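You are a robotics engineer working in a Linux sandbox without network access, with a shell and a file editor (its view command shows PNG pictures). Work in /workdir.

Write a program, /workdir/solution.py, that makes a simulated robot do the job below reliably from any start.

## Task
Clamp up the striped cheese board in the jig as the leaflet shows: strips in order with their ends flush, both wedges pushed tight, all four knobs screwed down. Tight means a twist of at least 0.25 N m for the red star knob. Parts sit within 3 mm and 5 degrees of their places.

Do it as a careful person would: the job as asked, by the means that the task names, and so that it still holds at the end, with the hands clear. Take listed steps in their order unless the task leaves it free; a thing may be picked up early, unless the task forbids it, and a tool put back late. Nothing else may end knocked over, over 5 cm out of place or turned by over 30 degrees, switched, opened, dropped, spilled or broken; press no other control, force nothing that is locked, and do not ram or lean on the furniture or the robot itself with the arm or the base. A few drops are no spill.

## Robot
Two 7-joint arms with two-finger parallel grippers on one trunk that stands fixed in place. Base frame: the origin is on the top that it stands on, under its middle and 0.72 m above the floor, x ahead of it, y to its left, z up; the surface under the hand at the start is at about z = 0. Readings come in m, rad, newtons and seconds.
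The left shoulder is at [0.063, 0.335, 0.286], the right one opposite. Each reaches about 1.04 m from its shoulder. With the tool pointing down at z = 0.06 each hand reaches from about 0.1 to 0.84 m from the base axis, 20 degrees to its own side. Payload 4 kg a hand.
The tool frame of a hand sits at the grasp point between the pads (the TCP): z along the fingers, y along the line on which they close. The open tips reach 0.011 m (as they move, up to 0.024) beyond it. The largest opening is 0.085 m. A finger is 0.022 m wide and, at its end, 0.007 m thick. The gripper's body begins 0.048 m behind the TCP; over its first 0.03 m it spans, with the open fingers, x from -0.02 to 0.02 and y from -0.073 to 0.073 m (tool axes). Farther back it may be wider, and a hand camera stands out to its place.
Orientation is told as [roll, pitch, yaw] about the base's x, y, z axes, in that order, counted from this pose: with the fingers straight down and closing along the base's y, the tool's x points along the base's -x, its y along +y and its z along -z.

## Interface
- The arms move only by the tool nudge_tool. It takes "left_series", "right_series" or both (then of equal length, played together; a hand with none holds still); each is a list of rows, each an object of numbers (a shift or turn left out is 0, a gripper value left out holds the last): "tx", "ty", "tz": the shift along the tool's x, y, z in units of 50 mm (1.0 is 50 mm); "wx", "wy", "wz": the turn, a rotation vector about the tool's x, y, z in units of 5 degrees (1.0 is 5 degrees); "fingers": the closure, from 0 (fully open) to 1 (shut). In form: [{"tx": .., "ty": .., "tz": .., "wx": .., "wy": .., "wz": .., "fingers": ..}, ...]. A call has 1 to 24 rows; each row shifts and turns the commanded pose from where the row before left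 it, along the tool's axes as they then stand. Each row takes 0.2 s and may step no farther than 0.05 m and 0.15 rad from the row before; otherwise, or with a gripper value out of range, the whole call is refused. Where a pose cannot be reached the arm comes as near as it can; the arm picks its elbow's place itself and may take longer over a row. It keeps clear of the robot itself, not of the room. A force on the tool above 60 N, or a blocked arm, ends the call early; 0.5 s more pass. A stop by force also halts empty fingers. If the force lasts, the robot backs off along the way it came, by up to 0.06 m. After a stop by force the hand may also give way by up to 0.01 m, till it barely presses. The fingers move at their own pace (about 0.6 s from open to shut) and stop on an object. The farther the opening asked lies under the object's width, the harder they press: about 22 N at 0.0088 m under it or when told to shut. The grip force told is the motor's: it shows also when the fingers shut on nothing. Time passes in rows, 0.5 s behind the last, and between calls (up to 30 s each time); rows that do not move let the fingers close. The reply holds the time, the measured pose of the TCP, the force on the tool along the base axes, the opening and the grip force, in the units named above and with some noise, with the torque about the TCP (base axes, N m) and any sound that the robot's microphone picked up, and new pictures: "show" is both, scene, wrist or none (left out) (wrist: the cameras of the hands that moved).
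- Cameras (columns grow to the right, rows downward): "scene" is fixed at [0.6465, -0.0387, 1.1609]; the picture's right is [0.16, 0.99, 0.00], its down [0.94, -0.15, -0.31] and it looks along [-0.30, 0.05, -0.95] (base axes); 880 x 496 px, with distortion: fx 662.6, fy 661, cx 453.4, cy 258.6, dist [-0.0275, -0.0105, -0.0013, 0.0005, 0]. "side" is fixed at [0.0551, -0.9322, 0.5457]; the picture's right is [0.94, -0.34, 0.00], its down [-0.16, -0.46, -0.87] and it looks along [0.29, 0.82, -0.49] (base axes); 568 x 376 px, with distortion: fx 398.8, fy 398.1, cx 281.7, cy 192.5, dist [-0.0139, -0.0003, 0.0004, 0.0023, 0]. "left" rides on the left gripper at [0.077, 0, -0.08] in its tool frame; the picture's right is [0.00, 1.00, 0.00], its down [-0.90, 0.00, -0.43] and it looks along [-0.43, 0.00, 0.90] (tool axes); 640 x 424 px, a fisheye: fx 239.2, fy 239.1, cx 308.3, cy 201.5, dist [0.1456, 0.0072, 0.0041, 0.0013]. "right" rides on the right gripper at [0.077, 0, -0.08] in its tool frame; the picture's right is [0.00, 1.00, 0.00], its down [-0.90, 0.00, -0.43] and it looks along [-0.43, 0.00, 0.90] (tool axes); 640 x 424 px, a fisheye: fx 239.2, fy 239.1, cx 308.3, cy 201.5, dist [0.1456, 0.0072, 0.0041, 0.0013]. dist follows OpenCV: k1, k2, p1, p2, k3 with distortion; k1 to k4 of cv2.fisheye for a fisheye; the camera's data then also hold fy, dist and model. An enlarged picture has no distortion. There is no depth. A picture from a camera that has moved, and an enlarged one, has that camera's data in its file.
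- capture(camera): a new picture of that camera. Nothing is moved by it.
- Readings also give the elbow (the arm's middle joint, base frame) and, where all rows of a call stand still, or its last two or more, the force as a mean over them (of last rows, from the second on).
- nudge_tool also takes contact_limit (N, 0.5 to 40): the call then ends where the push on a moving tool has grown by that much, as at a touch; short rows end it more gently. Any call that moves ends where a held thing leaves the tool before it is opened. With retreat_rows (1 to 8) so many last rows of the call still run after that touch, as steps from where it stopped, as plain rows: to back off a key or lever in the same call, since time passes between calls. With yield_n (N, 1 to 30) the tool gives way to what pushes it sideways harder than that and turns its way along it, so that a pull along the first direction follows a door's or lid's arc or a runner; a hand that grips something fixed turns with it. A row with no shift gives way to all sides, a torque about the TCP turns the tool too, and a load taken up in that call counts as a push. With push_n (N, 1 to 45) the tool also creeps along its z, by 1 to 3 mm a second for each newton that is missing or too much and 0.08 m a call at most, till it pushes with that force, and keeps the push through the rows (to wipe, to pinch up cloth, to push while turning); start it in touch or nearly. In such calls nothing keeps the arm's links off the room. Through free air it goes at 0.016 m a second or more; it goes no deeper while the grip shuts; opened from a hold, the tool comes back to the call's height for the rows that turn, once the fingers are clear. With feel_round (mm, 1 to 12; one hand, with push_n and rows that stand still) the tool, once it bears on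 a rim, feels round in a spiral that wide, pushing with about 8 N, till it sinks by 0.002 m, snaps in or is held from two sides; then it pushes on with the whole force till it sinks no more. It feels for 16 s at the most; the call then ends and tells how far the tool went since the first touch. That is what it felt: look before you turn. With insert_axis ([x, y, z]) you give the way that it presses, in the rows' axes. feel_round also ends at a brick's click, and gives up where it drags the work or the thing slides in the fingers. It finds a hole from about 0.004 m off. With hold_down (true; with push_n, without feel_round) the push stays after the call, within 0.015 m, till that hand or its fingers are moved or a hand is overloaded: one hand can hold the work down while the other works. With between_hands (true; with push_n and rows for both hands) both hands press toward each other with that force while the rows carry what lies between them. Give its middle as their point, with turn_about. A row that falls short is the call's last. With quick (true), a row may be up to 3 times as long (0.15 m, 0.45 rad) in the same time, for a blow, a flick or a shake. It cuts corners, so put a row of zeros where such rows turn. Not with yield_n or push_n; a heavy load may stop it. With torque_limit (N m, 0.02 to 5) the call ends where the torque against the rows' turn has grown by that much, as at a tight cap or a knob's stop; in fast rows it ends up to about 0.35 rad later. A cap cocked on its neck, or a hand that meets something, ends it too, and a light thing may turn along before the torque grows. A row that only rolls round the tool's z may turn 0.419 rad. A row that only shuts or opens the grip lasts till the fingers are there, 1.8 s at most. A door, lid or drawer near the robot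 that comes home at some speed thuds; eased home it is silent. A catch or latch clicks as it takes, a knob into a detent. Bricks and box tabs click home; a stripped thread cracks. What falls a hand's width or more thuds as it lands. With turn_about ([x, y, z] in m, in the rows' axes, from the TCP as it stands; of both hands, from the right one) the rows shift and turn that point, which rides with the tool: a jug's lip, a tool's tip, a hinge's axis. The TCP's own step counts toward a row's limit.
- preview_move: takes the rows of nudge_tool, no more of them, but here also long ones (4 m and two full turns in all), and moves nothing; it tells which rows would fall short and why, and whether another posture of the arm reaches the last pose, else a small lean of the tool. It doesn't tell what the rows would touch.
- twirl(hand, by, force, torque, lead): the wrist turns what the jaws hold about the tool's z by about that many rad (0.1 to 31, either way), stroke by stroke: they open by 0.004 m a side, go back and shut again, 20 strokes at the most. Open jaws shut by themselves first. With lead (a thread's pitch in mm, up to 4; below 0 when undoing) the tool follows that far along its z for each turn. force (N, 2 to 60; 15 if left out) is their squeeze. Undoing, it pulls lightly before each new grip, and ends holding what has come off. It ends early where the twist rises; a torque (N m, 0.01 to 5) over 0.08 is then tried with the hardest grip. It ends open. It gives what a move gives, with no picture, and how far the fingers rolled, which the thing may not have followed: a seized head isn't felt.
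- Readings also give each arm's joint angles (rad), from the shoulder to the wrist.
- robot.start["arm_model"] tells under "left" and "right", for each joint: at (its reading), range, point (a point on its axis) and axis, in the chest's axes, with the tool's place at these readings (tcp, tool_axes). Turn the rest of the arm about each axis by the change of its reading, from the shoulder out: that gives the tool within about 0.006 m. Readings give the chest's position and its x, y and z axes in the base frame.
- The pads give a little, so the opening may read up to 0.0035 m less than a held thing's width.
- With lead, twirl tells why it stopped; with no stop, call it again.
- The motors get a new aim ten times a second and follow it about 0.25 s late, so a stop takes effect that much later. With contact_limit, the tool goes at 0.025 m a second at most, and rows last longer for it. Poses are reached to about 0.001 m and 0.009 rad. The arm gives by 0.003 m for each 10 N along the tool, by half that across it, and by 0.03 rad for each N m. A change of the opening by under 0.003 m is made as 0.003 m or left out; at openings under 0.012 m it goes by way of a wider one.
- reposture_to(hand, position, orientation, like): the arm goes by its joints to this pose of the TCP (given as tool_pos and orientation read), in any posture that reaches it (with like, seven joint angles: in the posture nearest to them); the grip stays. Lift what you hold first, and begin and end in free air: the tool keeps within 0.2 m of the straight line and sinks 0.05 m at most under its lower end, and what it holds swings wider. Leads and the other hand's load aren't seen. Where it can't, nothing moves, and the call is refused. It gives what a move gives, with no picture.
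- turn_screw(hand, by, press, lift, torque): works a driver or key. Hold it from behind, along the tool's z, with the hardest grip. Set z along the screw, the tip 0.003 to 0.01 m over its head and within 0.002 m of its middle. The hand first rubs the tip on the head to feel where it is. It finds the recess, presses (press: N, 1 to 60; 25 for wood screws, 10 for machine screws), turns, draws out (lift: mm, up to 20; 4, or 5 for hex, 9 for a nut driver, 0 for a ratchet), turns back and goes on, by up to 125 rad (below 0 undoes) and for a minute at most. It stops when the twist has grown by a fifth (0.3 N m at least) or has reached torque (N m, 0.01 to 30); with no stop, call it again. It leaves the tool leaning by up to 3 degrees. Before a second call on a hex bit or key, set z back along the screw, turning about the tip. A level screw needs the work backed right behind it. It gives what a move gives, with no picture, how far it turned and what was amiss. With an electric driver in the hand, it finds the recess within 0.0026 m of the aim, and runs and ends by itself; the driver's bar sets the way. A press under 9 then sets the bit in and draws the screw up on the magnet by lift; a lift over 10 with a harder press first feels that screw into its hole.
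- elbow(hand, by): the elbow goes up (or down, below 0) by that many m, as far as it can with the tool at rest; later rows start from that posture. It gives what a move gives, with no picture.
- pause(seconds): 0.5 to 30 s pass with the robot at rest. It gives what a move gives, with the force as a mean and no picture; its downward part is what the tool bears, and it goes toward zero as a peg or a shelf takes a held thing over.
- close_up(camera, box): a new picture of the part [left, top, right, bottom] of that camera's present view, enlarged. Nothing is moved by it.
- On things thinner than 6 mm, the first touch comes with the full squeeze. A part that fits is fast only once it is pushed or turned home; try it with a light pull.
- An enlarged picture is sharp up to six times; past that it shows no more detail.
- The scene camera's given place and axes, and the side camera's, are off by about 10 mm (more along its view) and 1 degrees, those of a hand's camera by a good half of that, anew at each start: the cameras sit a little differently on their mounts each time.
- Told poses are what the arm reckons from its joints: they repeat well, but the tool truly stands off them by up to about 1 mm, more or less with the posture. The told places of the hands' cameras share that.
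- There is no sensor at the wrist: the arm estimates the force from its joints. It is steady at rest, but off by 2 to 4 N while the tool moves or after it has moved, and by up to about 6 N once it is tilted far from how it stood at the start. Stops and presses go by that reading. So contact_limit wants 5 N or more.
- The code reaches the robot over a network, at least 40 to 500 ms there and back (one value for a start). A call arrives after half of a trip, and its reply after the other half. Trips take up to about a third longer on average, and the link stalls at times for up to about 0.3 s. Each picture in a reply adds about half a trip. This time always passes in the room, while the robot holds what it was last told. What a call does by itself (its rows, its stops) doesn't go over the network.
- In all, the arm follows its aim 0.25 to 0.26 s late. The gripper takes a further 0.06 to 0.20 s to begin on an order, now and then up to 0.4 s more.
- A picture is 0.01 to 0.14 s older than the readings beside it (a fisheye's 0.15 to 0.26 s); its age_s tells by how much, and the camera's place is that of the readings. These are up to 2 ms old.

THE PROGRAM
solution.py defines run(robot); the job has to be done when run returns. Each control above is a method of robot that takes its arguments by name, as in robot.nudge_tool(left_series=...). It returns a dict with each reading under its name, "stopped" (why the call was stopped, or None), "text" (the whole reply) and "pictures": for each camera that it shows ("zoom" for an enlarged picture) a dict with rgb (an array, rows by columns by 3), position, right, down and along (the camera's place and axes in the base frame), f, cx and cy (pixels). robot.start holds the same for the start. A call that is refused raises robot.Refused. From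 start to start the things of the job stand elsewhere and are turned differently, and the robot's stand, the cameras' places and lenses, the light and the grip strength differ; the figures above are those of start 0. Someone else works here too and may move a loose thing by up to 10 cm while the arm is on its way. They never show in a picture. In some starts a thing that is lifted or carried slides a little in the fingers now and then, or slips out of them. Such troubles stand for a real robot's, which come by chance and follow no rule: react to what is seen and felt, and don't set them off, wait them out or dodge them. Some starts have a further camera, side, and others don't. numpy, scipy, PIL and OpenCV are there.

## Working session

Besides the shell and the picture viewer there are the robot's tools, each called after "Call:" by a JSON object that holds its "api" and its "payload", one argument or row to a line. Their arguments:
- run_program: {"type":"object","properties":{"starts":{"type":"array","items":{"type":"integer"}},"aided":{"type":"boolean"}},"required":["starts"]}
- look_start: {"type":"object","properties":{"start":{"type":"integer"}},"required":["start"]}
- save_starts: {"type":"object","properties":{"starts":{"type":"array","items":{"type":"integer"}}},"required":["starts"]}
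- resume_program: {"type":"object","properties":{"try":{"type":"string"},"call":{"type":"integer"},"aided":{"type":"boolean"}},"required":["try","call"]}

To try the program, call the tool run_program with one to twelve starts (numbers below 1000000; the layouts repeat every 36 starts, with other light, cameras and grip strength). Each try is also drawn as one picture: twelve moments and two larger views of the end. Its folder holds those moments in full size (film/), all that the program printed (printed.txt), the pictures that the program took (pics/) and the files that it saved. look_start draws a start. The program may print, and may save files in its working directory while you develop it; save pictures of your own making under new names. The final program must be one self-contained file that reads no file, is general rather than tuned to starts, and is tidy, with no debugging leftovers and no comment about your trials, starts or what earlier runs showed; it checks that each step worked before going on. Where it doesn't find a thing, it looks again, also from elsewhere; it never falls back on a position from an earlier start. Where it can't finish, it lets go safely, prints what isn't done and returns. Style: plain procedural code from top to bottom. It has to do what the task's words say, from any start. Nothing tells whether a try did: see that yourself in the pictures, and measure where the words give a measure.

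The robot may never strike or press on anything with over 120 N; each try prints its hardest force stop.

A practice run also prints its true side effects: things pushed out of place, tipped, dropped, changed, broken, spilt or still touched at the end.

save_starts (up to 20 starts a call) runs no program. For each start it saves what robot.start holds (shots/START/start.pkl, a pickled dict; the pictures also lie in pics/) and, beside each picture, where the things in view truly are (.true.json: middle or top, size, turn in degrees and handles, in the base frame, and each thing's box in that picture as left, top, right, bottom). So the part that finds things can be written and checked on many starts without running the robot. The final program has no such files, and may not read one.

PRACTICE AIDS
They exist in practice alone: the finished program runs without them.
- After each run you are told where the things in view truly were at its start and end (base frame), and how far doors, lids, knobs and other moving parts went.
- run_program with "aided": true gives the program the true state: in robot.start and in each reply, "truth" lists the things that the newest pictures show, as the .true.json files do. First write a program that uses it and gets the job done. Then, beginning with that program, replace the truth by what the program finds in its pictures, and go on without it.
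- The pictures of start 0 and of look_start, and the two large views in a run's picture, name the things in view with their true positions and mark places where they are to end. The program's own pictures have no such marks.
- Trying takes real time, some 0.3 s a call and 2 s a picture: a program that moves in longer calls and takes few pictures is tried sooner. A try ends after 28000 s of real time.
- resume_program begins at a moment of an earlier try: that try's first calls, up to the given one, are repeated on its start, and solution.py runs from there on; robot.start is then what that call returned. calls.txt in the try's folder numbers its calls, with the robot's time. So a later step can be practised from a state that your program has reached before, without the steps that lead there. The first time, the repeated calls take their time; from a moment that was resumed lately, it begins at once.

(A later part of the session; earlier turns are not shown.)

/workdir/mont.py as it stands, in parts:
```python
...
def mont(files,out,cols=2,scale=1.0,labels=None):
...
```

View /workdir/v/a.png

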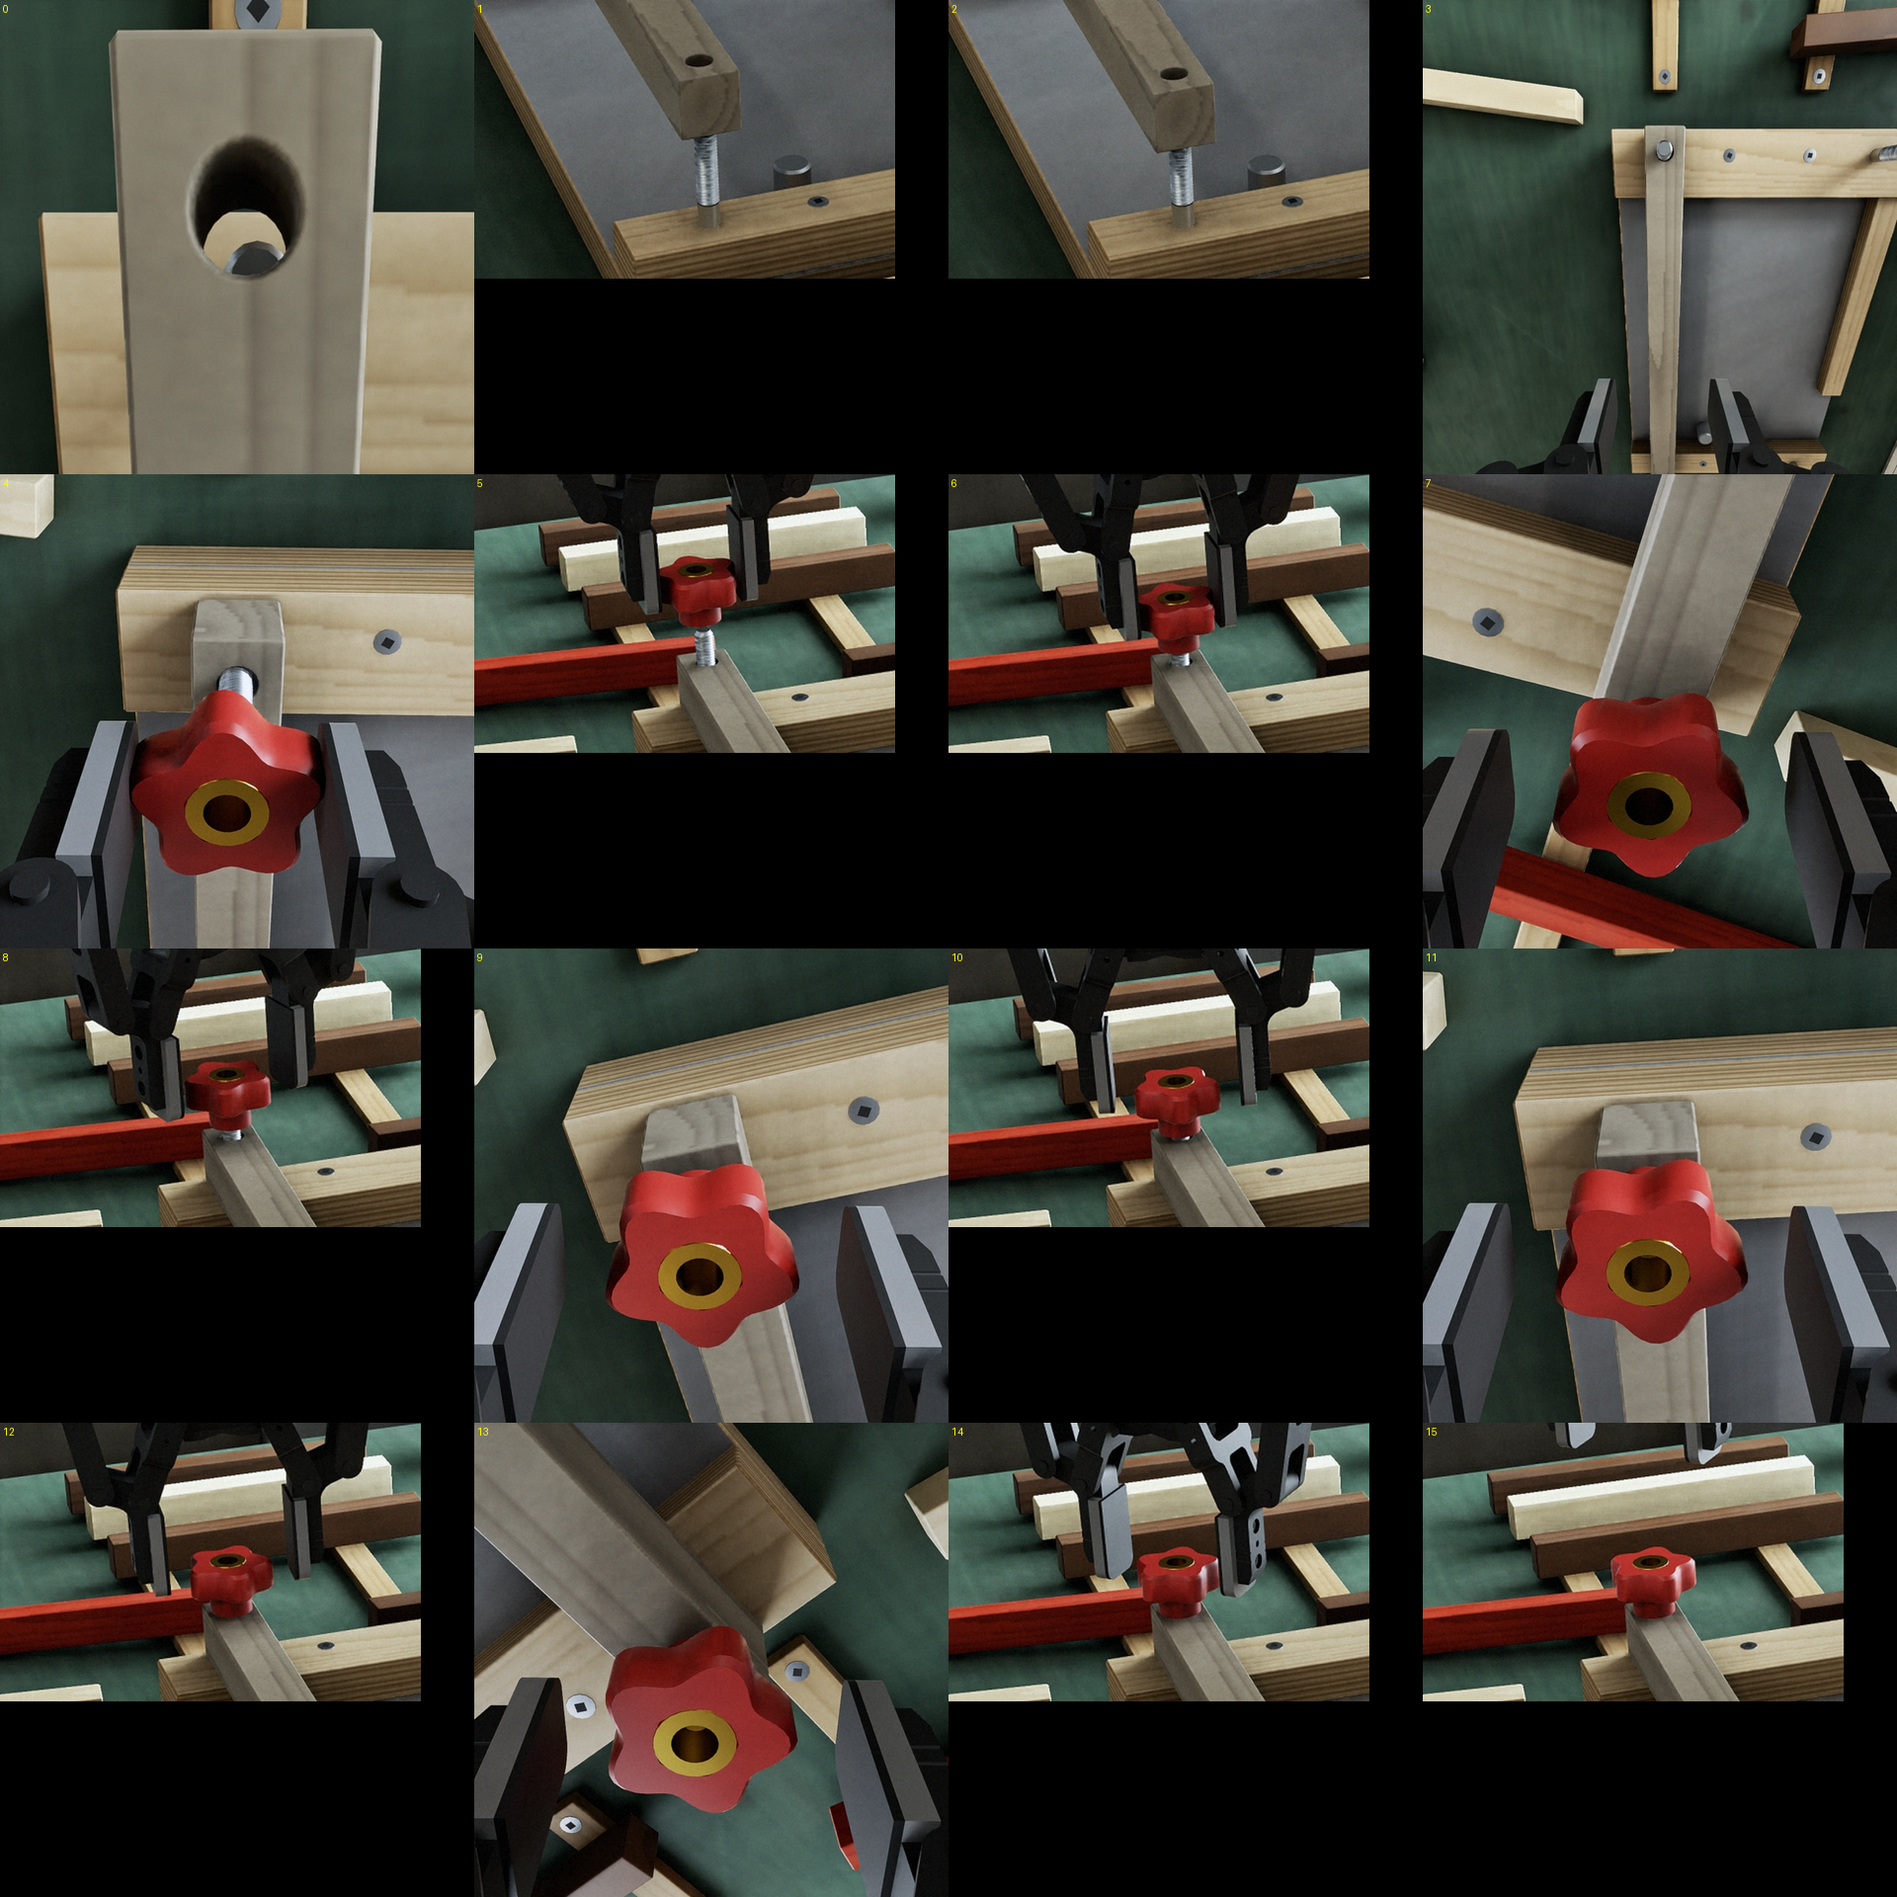

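```bash
cd /workdir && ls && cat mot.py && cat ba.py && cat tr.py && cat sh.py && cat mont.py
```

```text
J.pkl
ba.py
base.py
e0.npy
e1.npy
mont.py
mot.py
pics
plot_layout.py
runs
sh.py
shots
solution.py
src
start0
t.py
tr.py
v
from types import SimpleNamespace
import cv2, pickle, time
import numpy as np
from scipy.spatial.transform import Rotation
np.set_printoptions(precision=4,suppress=True,linewidth=200)
W = SimpleNamespace()
DOWN = np.diag([-1.0, 1.0, -1.0])
def turn(v): return Rotation.from_rotvec(v).as_matrix()
def rotvec(m): return Rotation.from_matrix(m).as_rotvec()
def down(yaw,pitch=0.0): return turn([0,0,yaw])@DOWN@turn([0,pitch,0])
def pose(hand):
    return np.array(W.read[hand+'_tool_pos']), Rotation.from_euler('xyz',W.read[hand+'_orientation']).as_matrix()@DOWN
def init(robot):
    W.robot=robot;W.read=robot.start;W.aim={h:pose(h) for h in('left','right')};W.D=[]
def call(name,**a):
    W.read=getattr(W.robot,name)(**a);return W.read
def show(hand,tag):
    r=W.read;print(tag,r['time_s'],r[hand+'_tool_pos'],r[hand+'_orientation'],r[hand+'_contact_force'],r[hand+'_ft_torque'],r[hand+'_gripper_width'],r[hand+'_gripper_force'],r['stopped'],[ (k,v) for k,v in r.items() if 'sound' in k or 'hear' in k])
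def rows_to(start,pos,rot,step=0.045,angle=0.14):
    p,R=start;rv=rotvec(R.T@rot);n=int(max(1,np.ceil(np.linalg.norm(pos-p)/step),np.ceil(np.linalg.norm(rv)/angle)))
    rows=[]
    for i in range(n):
        v=np.r_[(R@turn(rv*i/n)).T@(pos-p)/n/0.05,rv/n/np.radians(5)]
        rows.append(dict(zip(('tx','ty','tz','wx','wy','wz'),map(float,v))))
    return rows
def move(hand,pos,rot=None,width=None,step=0.045,still=0,**kw):
    pos=np.array(pos,float);rot=W.aim[hand][1] if rot is None else rot
    rows=rows_to(W.aim[hand],pos,rot,step)+[{}]*still
    if width is not None: rows[0]['fingers']=float(np.clip(1-width/0.085,0,1))
    for i in range(0,len(rows),24):
        call('nudge_tool',**{hand+'_series':rows[i:i+24]},**kw)
        if W.read['stopped']:
            W.aim[hand]=(pose(hand)[0],rot);return False
    W.aim[hand]=(pos,rot);return True
def shift(hand,d,**kw): return move(hand,W.aim[hand][0]+d,**kw)
def grip(hand,width): return move(hand,W.aim[hand][0],width=width)
def snap(cam,box=(198,30,418,250),tag=''):
    r=W.robot.close_up(camera=cam,box=[int(v) for v in box]);W.D.append(dict(tag=tag,cam=cam,pic=r['pictures']['zoom'],read={k:v for k,v in W.read.items() if k not in('pictures','truth')}))
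    pickle.dump(W.D,open('d.pkl','wb'))
def side(P,half=40):
    pic=W.robot.capture(camera='side')['pictures']['side'] if not hasattr(W,'side') else W.side
    W.side=pic;d=np.array(P)-pic['position'];u=pic['cx']+pic['f']*(d@pic['right'])/(d@pic['along']);v=pic['cy']+pic['f']*(d@pic['down'])/(d@pic['along'])
    snap('side',(u-1.5*half,v-half,u+1.5*half,v+half))
J=np.array([0.347,0.0208,0])
import pickle,numpy as np,cv2,itertools
from scipy.spatial.transform import Rotation as Rot
from scipy.optimize import least_squares
def cam(pic,e=np.zeros(6)):
    A=np.c_[pic['right'],pic['down'],pic['along']]; u,_,v=np.linalg.svd(A);A=u@v
    return pic['position']+A@e[:3], A@Rot.from_rotvec(e[3:]).as_matrix()
def proj(pic,e,P):
    c,A=cam(pic,e); d=(np.asarray(P)-c)@A
    return np.stack([pic['cx']+pic['f']*d[...,0]/d[...,2],pic['cy']+pic['f']*d[...,1]/d[...,2]],-1)
def ray(pic,e,uv):
    c,A=cam(pic,e); uv=np.asarray(uv,float)
    d=np.stack([(uv[...,0]-pic['cx'])/pic['f'],(uv[...,1]-pic['cy'])/pic['f'],np.ones(uv.shape[:-1])],-1)@A.T
    return c,d/np.linalg.norm(d,axis=-1,keepdims=True)
def ortho(pic,e,z,x0,x1,y0,y1,res):
    X,Y=np.meshgrid(np.arange(x1,x0,-res),np.arange(y1,y0,-res),indexing='ij')
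    uv=proj(pic,e,np.stack([X,Y,np.full_like(X,z)],-1)).astype(np.float32)
    return cv2.remap(pic['rgb'],uv[...,0],uv[...,1],cv2.INTER_CUBIC)
def calib(pics,win):
    sift=cv2.SIFT_create(contrastThreshold=0.015); F=[]; res=0.0007;e=np.zeros(6)
    for p in pics:
        o=ortho(p,e,0.02,*win,res); k,d=sift.detectAndCompute(cv2.cvtColor(o,cv2.COLOR_RGB2GRAY),None)
        pt=np.array([q.pt for q in k]); W=np.c_[win[1]-pt[:,1]*res,win[3]-pt[:,0]*res,np.full(len(pt),0.02)]
        F.append((W,proj(p,e,W),d))
    M=[]
    for i,j in itertools.combinations(range(len(pics)),2):
        m=cv2.BFMatcher().knnMatch(F[i][2],F[j][2],k=2)
        m=[a for a,b in m if a.distance<0.7*b.distance and np.linalg.norm(F[i][0][a.queryIdx]-F[j][0][a.trainIdx])<0.04]
        if len(m)>5:M.append((i,j,F[i][1][[a.queryIdx for a in m]],F[j][1][[a.trainIdx for a in m]]))
    def f(e):
        r=[]
        for i,j,a,b in M:
            c1,d1=ray(pics[i],e,a);c2,d2=ray(pics[j],e,b);n=np.cross(d1,d2);n/=np.linalg.norm(n,axis=1,keepdims=True)
            r.append(n@(c2-c1)*1000)
        return np.r_[np.concatenate(r),e[:3]*10]
    for sc in (2,0.5,0.15):
        s=least_squares(f,e,loss='cauchy',f_scale=sc,x_scale=0.001);e=s.x
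    print(len(s.fun),np.median(abs(s.fun)),e*1000, np.sqrt(np.diag(np.linalg.inv(s.jac.T@s.jac)))*150)
    return e
def tri(pics,e,obs):
    A=np.zeros((3,3));b=np.zeros(3)
    for i,uv in obs.items():
        c,d=ray(pics[i],e,uv);Q=np.eye(3)-np.outer(d,d);A+=Q;b+=Q@c
    P=np.linalg.solve(A,b);return P,[np.round(proj(pics[i],e,P)-uv,1) for i,uv in obs.items()]
if __name__=='__main__':
    D=pickle.load(open('runs/005_start0/d1.pkl','rb'));pics=[d['pic'] for d in D[5:]]
    e=calib(pics,(0.1,0.7,-0.4,0.4));np.save('e0.npy',e)
    np.set_printoptions(precision=4,suppress=True)
    pts={'screwR1':{0:(156,291),1:(92,308),3:(310,454),5:(486,323)},'screwL1':{0:(494,290),1:(557,310),3:(305,97),5:(160,323)},
     'screwR2':{0:(166,352),1:(111,389),3:(361,454),5:(497,257)},'screwL2':{0:(484,352),1:(536,391),3:(379,97),5:(148,257)},
     'peg1':{0:(197,291),1:(149,308),3:(310,422),5:(445,321)},'peg2':{0:(205,351),1:(162,387),3:(362,421),5:(455,257)},
     'fenceNear':{0:(531,184),1:(620,162),3:(196,71),5:(159,404)},'fenceFar':{0:(485,430),1:(530,489),3:(490,71),5:(112,143)},
     'railNear':{0:(120,185),1:(32,158),3:(235,467),5:(487,405)},'railFar':{0:(164,430),1:(112,486),3:(437,467),5:(535,143)},
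     'stopEnd':{0:(265,428),1:(246,482),3:(446,371),5:(401,146)}}
    for k,o in pts.items(): print(k,*tri(pics,e,o))
    from mont import mont
    mont([ortho(pics[i],e,0.037,0.21,0.55,-0.17,0.21,0.0004) for i in (0,1,3,5)],'v/a.png',2)
import json,glob,pickle,numpy as np
def truth(s):
    T={}
    for f in glob.glob(f'shots/{s}/pics/*.true.json'):
        for t in json.load(open(f))['things']:
            T[(t['name'],tuple(t.get('centre',t.get('top',[]))))]=t
    return list(T.values())
def start(s): return pickle.load(open(f'shots/{s}/start.pkl','rb'))
import sys,glob,pickle
from mont import mont
run=sorted(glob.glob('runs/%s*'%sys.argv[1]))[-1] if len(sys.argv)>1 and sys.argv[1]!='-' else sorted(glob.glob('runs/*'))[-1]
D=pickle.load(open(run+'/d.pkl','rb'))
a,b=(int(sys.argv[2]),int(sys.argv[3])) if len(sys.argv)>3 else (0,len(D))
mont([d['pic']['rgb'] for d in D[a:b]],'v/a.png',4,0.75,labels=['%d %s'%(i+a,d['tag']) for i,d in enumerate(D[a:b])])
import sys
from PIL import Image, ImageDraw
def mont(files,out,cols=2,scale=1.0,labels=None):
    ims=[Image.open(f).convert('RGB') if isinstance(f,str) else Image.fromarray(f) for f in files]
    ims=[i.resize((int(i.width*scale),int(i.height*scale)),Image.LANCZOS) if scale!=1 else i for i in ims]
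    w=max(i.width for i in ims);h=max(i.height for i in ims)
    rows=(len(ims)+cols-1)//cols
    M=Image.new('RGB',(w*cols,h*rows))
    for k,i in enumerate(ims):
        M.paste(i,((k%cols)*w,(k//cols)*h))
        t=labels[k] if labels else (files[k] if isinstance(files[k],str) else str(k))
        ImageDraw.Draw(M).text(((k%cols)*w+3,(k//cols)*h+3),str(t)[-40:],fill=(255,255,0))
    M.save(out)
if __name__=='__main__':
    mont(sys.argv[4:],sys.argv[1],int(sys.argv[2]),float(sys.argv[3]))
```

```bash
cd /workdir && cat solution.py | tail -60; ls shots/0 shots/0/pics; cat shots/0/pics/000_scene.true.json | head -80
```

```text
def down(yaw,pitch=0.0): return turn([0,0,yaw])@DOWN@turn([0,pitch,0])
def pose(hand):
    return np.array(W.read[hand+'_tool_pos']), Rotation.from_euler('xyz',W.read[hand+'_orientation']).as_matrix()@DOWN
def init(robot):
    W.robot=robot;W.read=robot.start;W.aim={h:pose(h) for h in('left','right')};W.D=[]
def call(name,**a):
    W.read=getattr(W.robot,name)(**a);return W.read
def show(hand,tag):
    r=W.read;print(tag,r['time_s'],r[hand+'_tool_pos'],r[hand+'_orientation'],r[hand+'_contact_force'],r[hand+'_ft_torque'],r[hand+'_gripper_width'],r[hand+'_gripper_force'],r['stopped'],[ (k,v) for k,v in r.items() if 'sound' in k or 'hear' in k])
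def rows_to(start,pos,rot,step=0.045,angle=0.14):
    p,R=start;rv=rotvec(R.T@rot);n=int(max(1,np.ceil(np.linalg.norm(pos-p)/step),np.ceil(np.linalg.norm(rv)/angle)))
    rows=[]
    for i in range(n):
        v=np.r_[(R@turn(rv*i/n)).T@(pos-p)/n/0.05,rv/n/np.radians(5)]
        rows.append(dict(zip(('tx','ty','tz','wx','wy','wz'),map(float,v))))
    return rows
def move(hand,pos,rot=None,width=None,step=0.045,still=0,**kw):
    pos=np.array(pos,float);rot=W.aim[hand][1] if rot is None else rot
    rows=rows_to(W.aim[hand],pos,rot,step)+[{}]*still
    if width is not None: rows[0]['fingers']=float(np.clip(1-width/0.085,0,1))
    for i in range(0,len(rows),24):
        call('nudge_tool',**{hand+'_series':rows[i:i+24]},**kw)
        if W.read['stopped']:
            W.aim[hand]=(pose(hand)[0],rot);return False
    W.aim[hand]=(pos,rot);return True
def shift(hand,d,**kw): return move(hand,W.aim[hand][0]+d,**kw)
def grip(hand,width): return move(hand,W.aim[hand][0],width=width)
def snap(cam,box=(198,30,418,250),tag=''):
    r=W.robot.close_up(camera=cam,box=[int(v) for v in box]);W.D.append(dict(tag=tag,cam=cam,pic=r['pictures']['zoom'],read={k:v for k,v in W.read.items() if k not in('pictures','truth')}))
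    pickle.dump(W.D,open('d.pkl','wb'))
def side(P,half=40):
    pic=W.robot.capture(camera='side')['pictures']['side'] if not hasattr(W,'side') else W.side
    W.side=pic;d=np.array(P)-pic['position'];u=pic['cx']+pic['f']*(d@pic['right'])/(d@pic['along']);v=pic['cy']+pic['f']*(d@pic['down'])/(d@pic['along'])
    snap('side',(u-1.5*half,v-half,u+1.5*half,v+half))
J=np.array([0.347,0.0208,0])
def brief(): print([l for l in W.read['text'].split('\n') if not l.startswith(('left_','right_','chest','time'))])
def run(robot):
    init(robot);h='right'
    move('left',[0.35,0.55,0.3],down(-0.3))
    move(h,[0.40,0.04,0.15],down(-np.pi/2),width=0.036)
    move(h,[0.505,0.0395+0.035,0.12])
    move(h,[0.505,0.0395+0.035,0.032],contact_limit=8);show(h,'down')
    grip(h,0);show(h,'grip')
    shift(h,[0,0,0.09]);show(h,'lift')
    move(h,J+[-0.066,0.035,0.122]);move(h,J+[-0.066,0.035,0.111],still=2);show(h,'above');snap(h,(258,0,358,100));side(J+[-0.066,-0.136,0.07],20)
    move(h,J+[-0.066,0.035,0.06],step=0.004,contact_limit=6);show(h,'on');brief();side(J+[-0.066,-0.136,0.07],20)
    grip(h,0.04);shift(h,[0,0,0.06]);snap(h,(158,0,458,300))
    move(h,[0.3,-0.35,0.25])
    h='left';K=np.array([0.4588,0.3054,0])
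    move(h,K+[0,0,0.12],down(-np.pi/2))
    move(h,K+[0,0,0.031],width=0.055,still=2);show(h,'down');off=K-pose(h)[0];off[2]=0;off[0]=0
    grip(h,0);show(h,'grip')
    shift(h,[0,0,0.10]);show(h,'lift')
    move(h,J+[-0.066,0.136,0.125]-off);move(h,J+[-0.066,0.136,0.112]-off,still=2);show(h,'above');snap(h,(228,150,388,310));side(J+[-0.066,0.136,0.08],20)
    shift(h,[0,0,-0.02],step=0.002,contact_limit=5);show(h,'touch');brief();side(J+[-0.066,0.136,0.08],20)
    for i in range(4):
        t=time.time()
        call('twirl',hand=h,by=31 if i else 6,lead=1.25,torque=0.4,force=15);show(h,'twirl');brief();print(time.time()-t)
        W.aim[h]=pose(h);snap(h,(228,150,388,310));side(J+[-0.066,0.136,0.08],20)
    shift(h,[0,0,0.06]);side(J+[-0.066,0.136,0.08],20)
shots/0:
pics
start.pkl

shots/0/pics:
000_left.json
000_left.png
000_left.true.json
000_right.json
000_right.png
000_right.true.json
000_scene.json
000_scene.png
000_scene.true.json
000_side.json
000_side.png
000_side.true.json
{"time_s": 0.0, "things": [{"name": "walnut strip", "centre": [0.343, 0.345, 0.016], "size": [0.014, 0.16, 0.019], "yaw": -90.0, "tilt": 0, "foot_top_z": [0.006, 0.025], "box": [635, 215, 666, 301]}, {"name": "maple strip", "centre": [0.336, -0.162, 0.016], "size": [0.016, 0.16, 0.019], "yaw": -89.0, "tilt": 0, "foot_top_z": [0.006, 0.025], "box": [367, 252, 387, 339]}, {"name": "padauk strip", "centre": [0.231, 0.276, 0.013], "size": [0.012, 0.16, 0.019], "yaw": -102.0, "tilt": 3, "foot_top_z": [0.0, 0.027], "box": [596, 168, 605, 249]}, {"name": "maple strip", "centre": [0.318, -0.379, 0.016], "size": [0.016, 0.16, 0.019], "yaw": -91.0, "tilt": 0, "foot_top_z": [0.006, 0.025], "box": [250, 259, 265, 347]}, {"name": "walnut strip", "centre": [0.339, 0.436, 0.016], "size": [0.014, 0.16, 0.019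], "yaw": -91.0, "tilt": 0, "foot_top_z": [0.006, 0.025], "box": [682, 207, 713, 291]}, {"name": "cherry strip", "centre": [0.32, -0.238, 0.016], "size": [0.03, 0.16, 0.019], "yaw": -97.0, "tilt": 0, "foot_top_z": [0.006, 0.025], "box": [324, 249, 345, 337]}, {"name": "walnut strip", "centre": [0.441, 0.225, 0.013], "size": [0.014, 0.16, 0.019], "yaw": 95.0, "tilt": 3, "foot_top_z": [0.0, 0.026], "box": [580, 275, 615, 364]}, {"name": "maple strip", "centre": [0.342, 0.4, 0.016], "size": [0.016, 0.16, 0.019], "yaw": -90.0, "tilt": 0, "foot_top_z": [0.006, 0.025], "box": [663, 211, 696, 296]}, {"name": "padauk strip", "centre": [0.254, -0.343, 0.014], "size": [0.012, 0.16, 0.019], "yaw": -86.0, "tilt": 3, "foot_top_z": [0.0, 0.029], "box": [266, 226, 284, 309]}, {"name": "maple strip", "centre": [0.147, 0.195, 0.01], "size": [0.016, 0.16, 0.019], "yaw": -97.0, "tilt": 0, "foot_top_z": [0.0, 0.019], "box": [541, 135, 558, 215]}, {"name": "walnut strip", "centre": [0.28, -0.489, 0.01], "size": [0.014, 0.16, 0.019], "yaw": 104.0, "tilt": 0, "foot_top_z": [0.0, 0.019], "box": [182, 252, 216, 333]}, {"name": "pressure bar", "centre": [0.333, -0.43, 0.015], "size": [0.018, 0.16, 0.018], "yaw": -90.0, "tilt": 0, "foot_top_z": [0.006, 0.024], "box": [222, 271, 239, 359]}, {"name": "yellow wedge", "centre": [0.465, -0.327, 0.016], "size": [0.021, 0.05, 0.032], "yaw": 14.0, "tilt": 0, "foot_top_z": [0.0, 0.032], "box": [274, 369, 308, 390]}, {"name": "clamping caul", "centre": [0.505, 0.04, 0.012], "size": [0.296, 0.022, 0.024], "yaw": -90.0, "tilt": 0, "foot_top_z": [0.0, 0.024], "box": [418, 350, 587, 390]}, {"name": "yellow wedge", "centre": [0.462, -0.246, 0.016], "size": [0.021, 0.05, 0.032], "yaw": 168.0, "tilt": 0, "foot_top_z": [0.0, 0.032], "box": [322, 363, 354, 377]}, {"name":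 "clamping caul", "centre": [0.56, -0.351, 0.012], "size": [0.296, 0.022, 0.024], "yaw": -80.0, "tilt": 0, "foot_top_z": [0.0, 0.024], "box": [196, 401, 368, 470]}]}
```

View /workdir/start0/pics/000_scene.png

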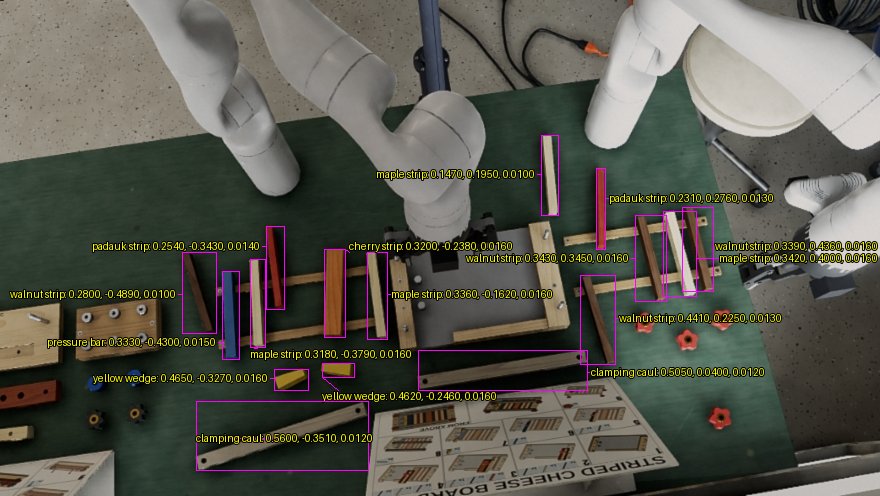

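```bash
cd /workdir && python3 -c "
from mont import mont
mont(['shots/%d/pics/000_scene.png'%s for s in (1,7,12,16,29,34)],'v/a.png',2,1.0)"; cat plot_layout.py; python3 -c "
import pickle;print(pickle.load(open('J.pkl','rb')))"
```

```text
from tr import *
import cv2,sys
col={'walnut strip':(90,50,30),'maple strip':(240,220,170),'padauk strip':(200,40,30),'cherry strip':(220,120,40),'pressure bar':(40,80,220),'yellow wedge':(240,220,0),'clamping caul':(150,150,130)}
ims=[]
for s in range(36):
    im=np.zeros((230,480,3),np.uint8)+np.uint8([30,70,50])
    P=lambda x,y:(int(220-y*330),int(245-x*330))
    for t in truth(s):
        c=t['centre'];a=np.radians(t['yaw']);u=np.array([np.cos(a),np.sin(a)]);v=np.array([-u[1],u[0]])
        pts=[P(*(np.array(c[:2])+i*u*t['size'][0]/2+j*v*t['size'][1]/2)) for i,j in((1,1),(1,-1),(-1,-1),(-1,1))]
        cv2.fillPoly(im,[np.array(pts)],col.get(t['name'],(255,0,255)))
    cv2.putText(im,str(s),(5,20),0,0.6,(255,255,255));cv2.rectangle(im,(0,0),(479,229),(0,0,0))
    for y in(.33,-.33): cv2.circle(im,P(.06,y),15,(255,255,255))
    ims.append(im)
from mont import mont
mont(ims,'v/a.png',4,labels=['']*36)
{0: (0.85, 0.35, 0.02, 0), 1: (0.91, 0.35, 0.024, 0), 2: (0.2, 0.35, 0.032, 0), 3: (0.92, 0.346, 0.02, 0), 4: (0.87, 0.35, 0.012, 0), 5: (0.9, 0.342, 0.024, 0), 6: (0.76, 0.35, 0.02, 0), 7: (0.89, 0.346, 0.02, 0), 8: (0.29, 0.35, 0.028, 0), 9: (0.54, 0.346, 0.012, 0), 10: (0.87, 0.35, 0.064, 0), 11: (0.75, 0.35, 0.024, 0), 12: (0.68, 0.354, 0.42, 0), 13: (0.88, 0.346, 0.068, 0), 14: (0.91, 0.346, 0.06, 0), 15: (0.82, 0.346, 0.016, 0), 16: (0.69, 0.346, 0.072, 0), 17: (0.87, 0.354, 0.02, 0), 18: (0.86, 0.346, 0.036, 0), 19: (0.81, 0.35, 0.076, 0), 20: (0.94, 0.334, 0.008, 0), 21: (0.9, 0.35, 0.08, 0), 22: (0.84, 0.342, 0.012, 0), 23: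 (0.76, 0.35, 0.016, 0), 24: (0.85, 0.35, 0.032, 0), 25: (0.81, 0.362, 0.032, 0), 26: (0.71, 0.35, 0.02, 0), 27: (0.89, 0.35, 0.024, 0), 28: (0.65, 0.346, 0.02, 0), 29: (0.59, 0.35, 0.52, 0), 30: (0.67, 0.346, 0.024, 0), 31: (0.9, 0.346, 0.076, 0), 32: (0.83, 0.342, 0.016, 0), 33: (0.8, 0.358, 0.068, 0), 34: (0.87, 0.35, 0.528, 0), 35: (0.93, 0.338, 0.024, 0)}
```

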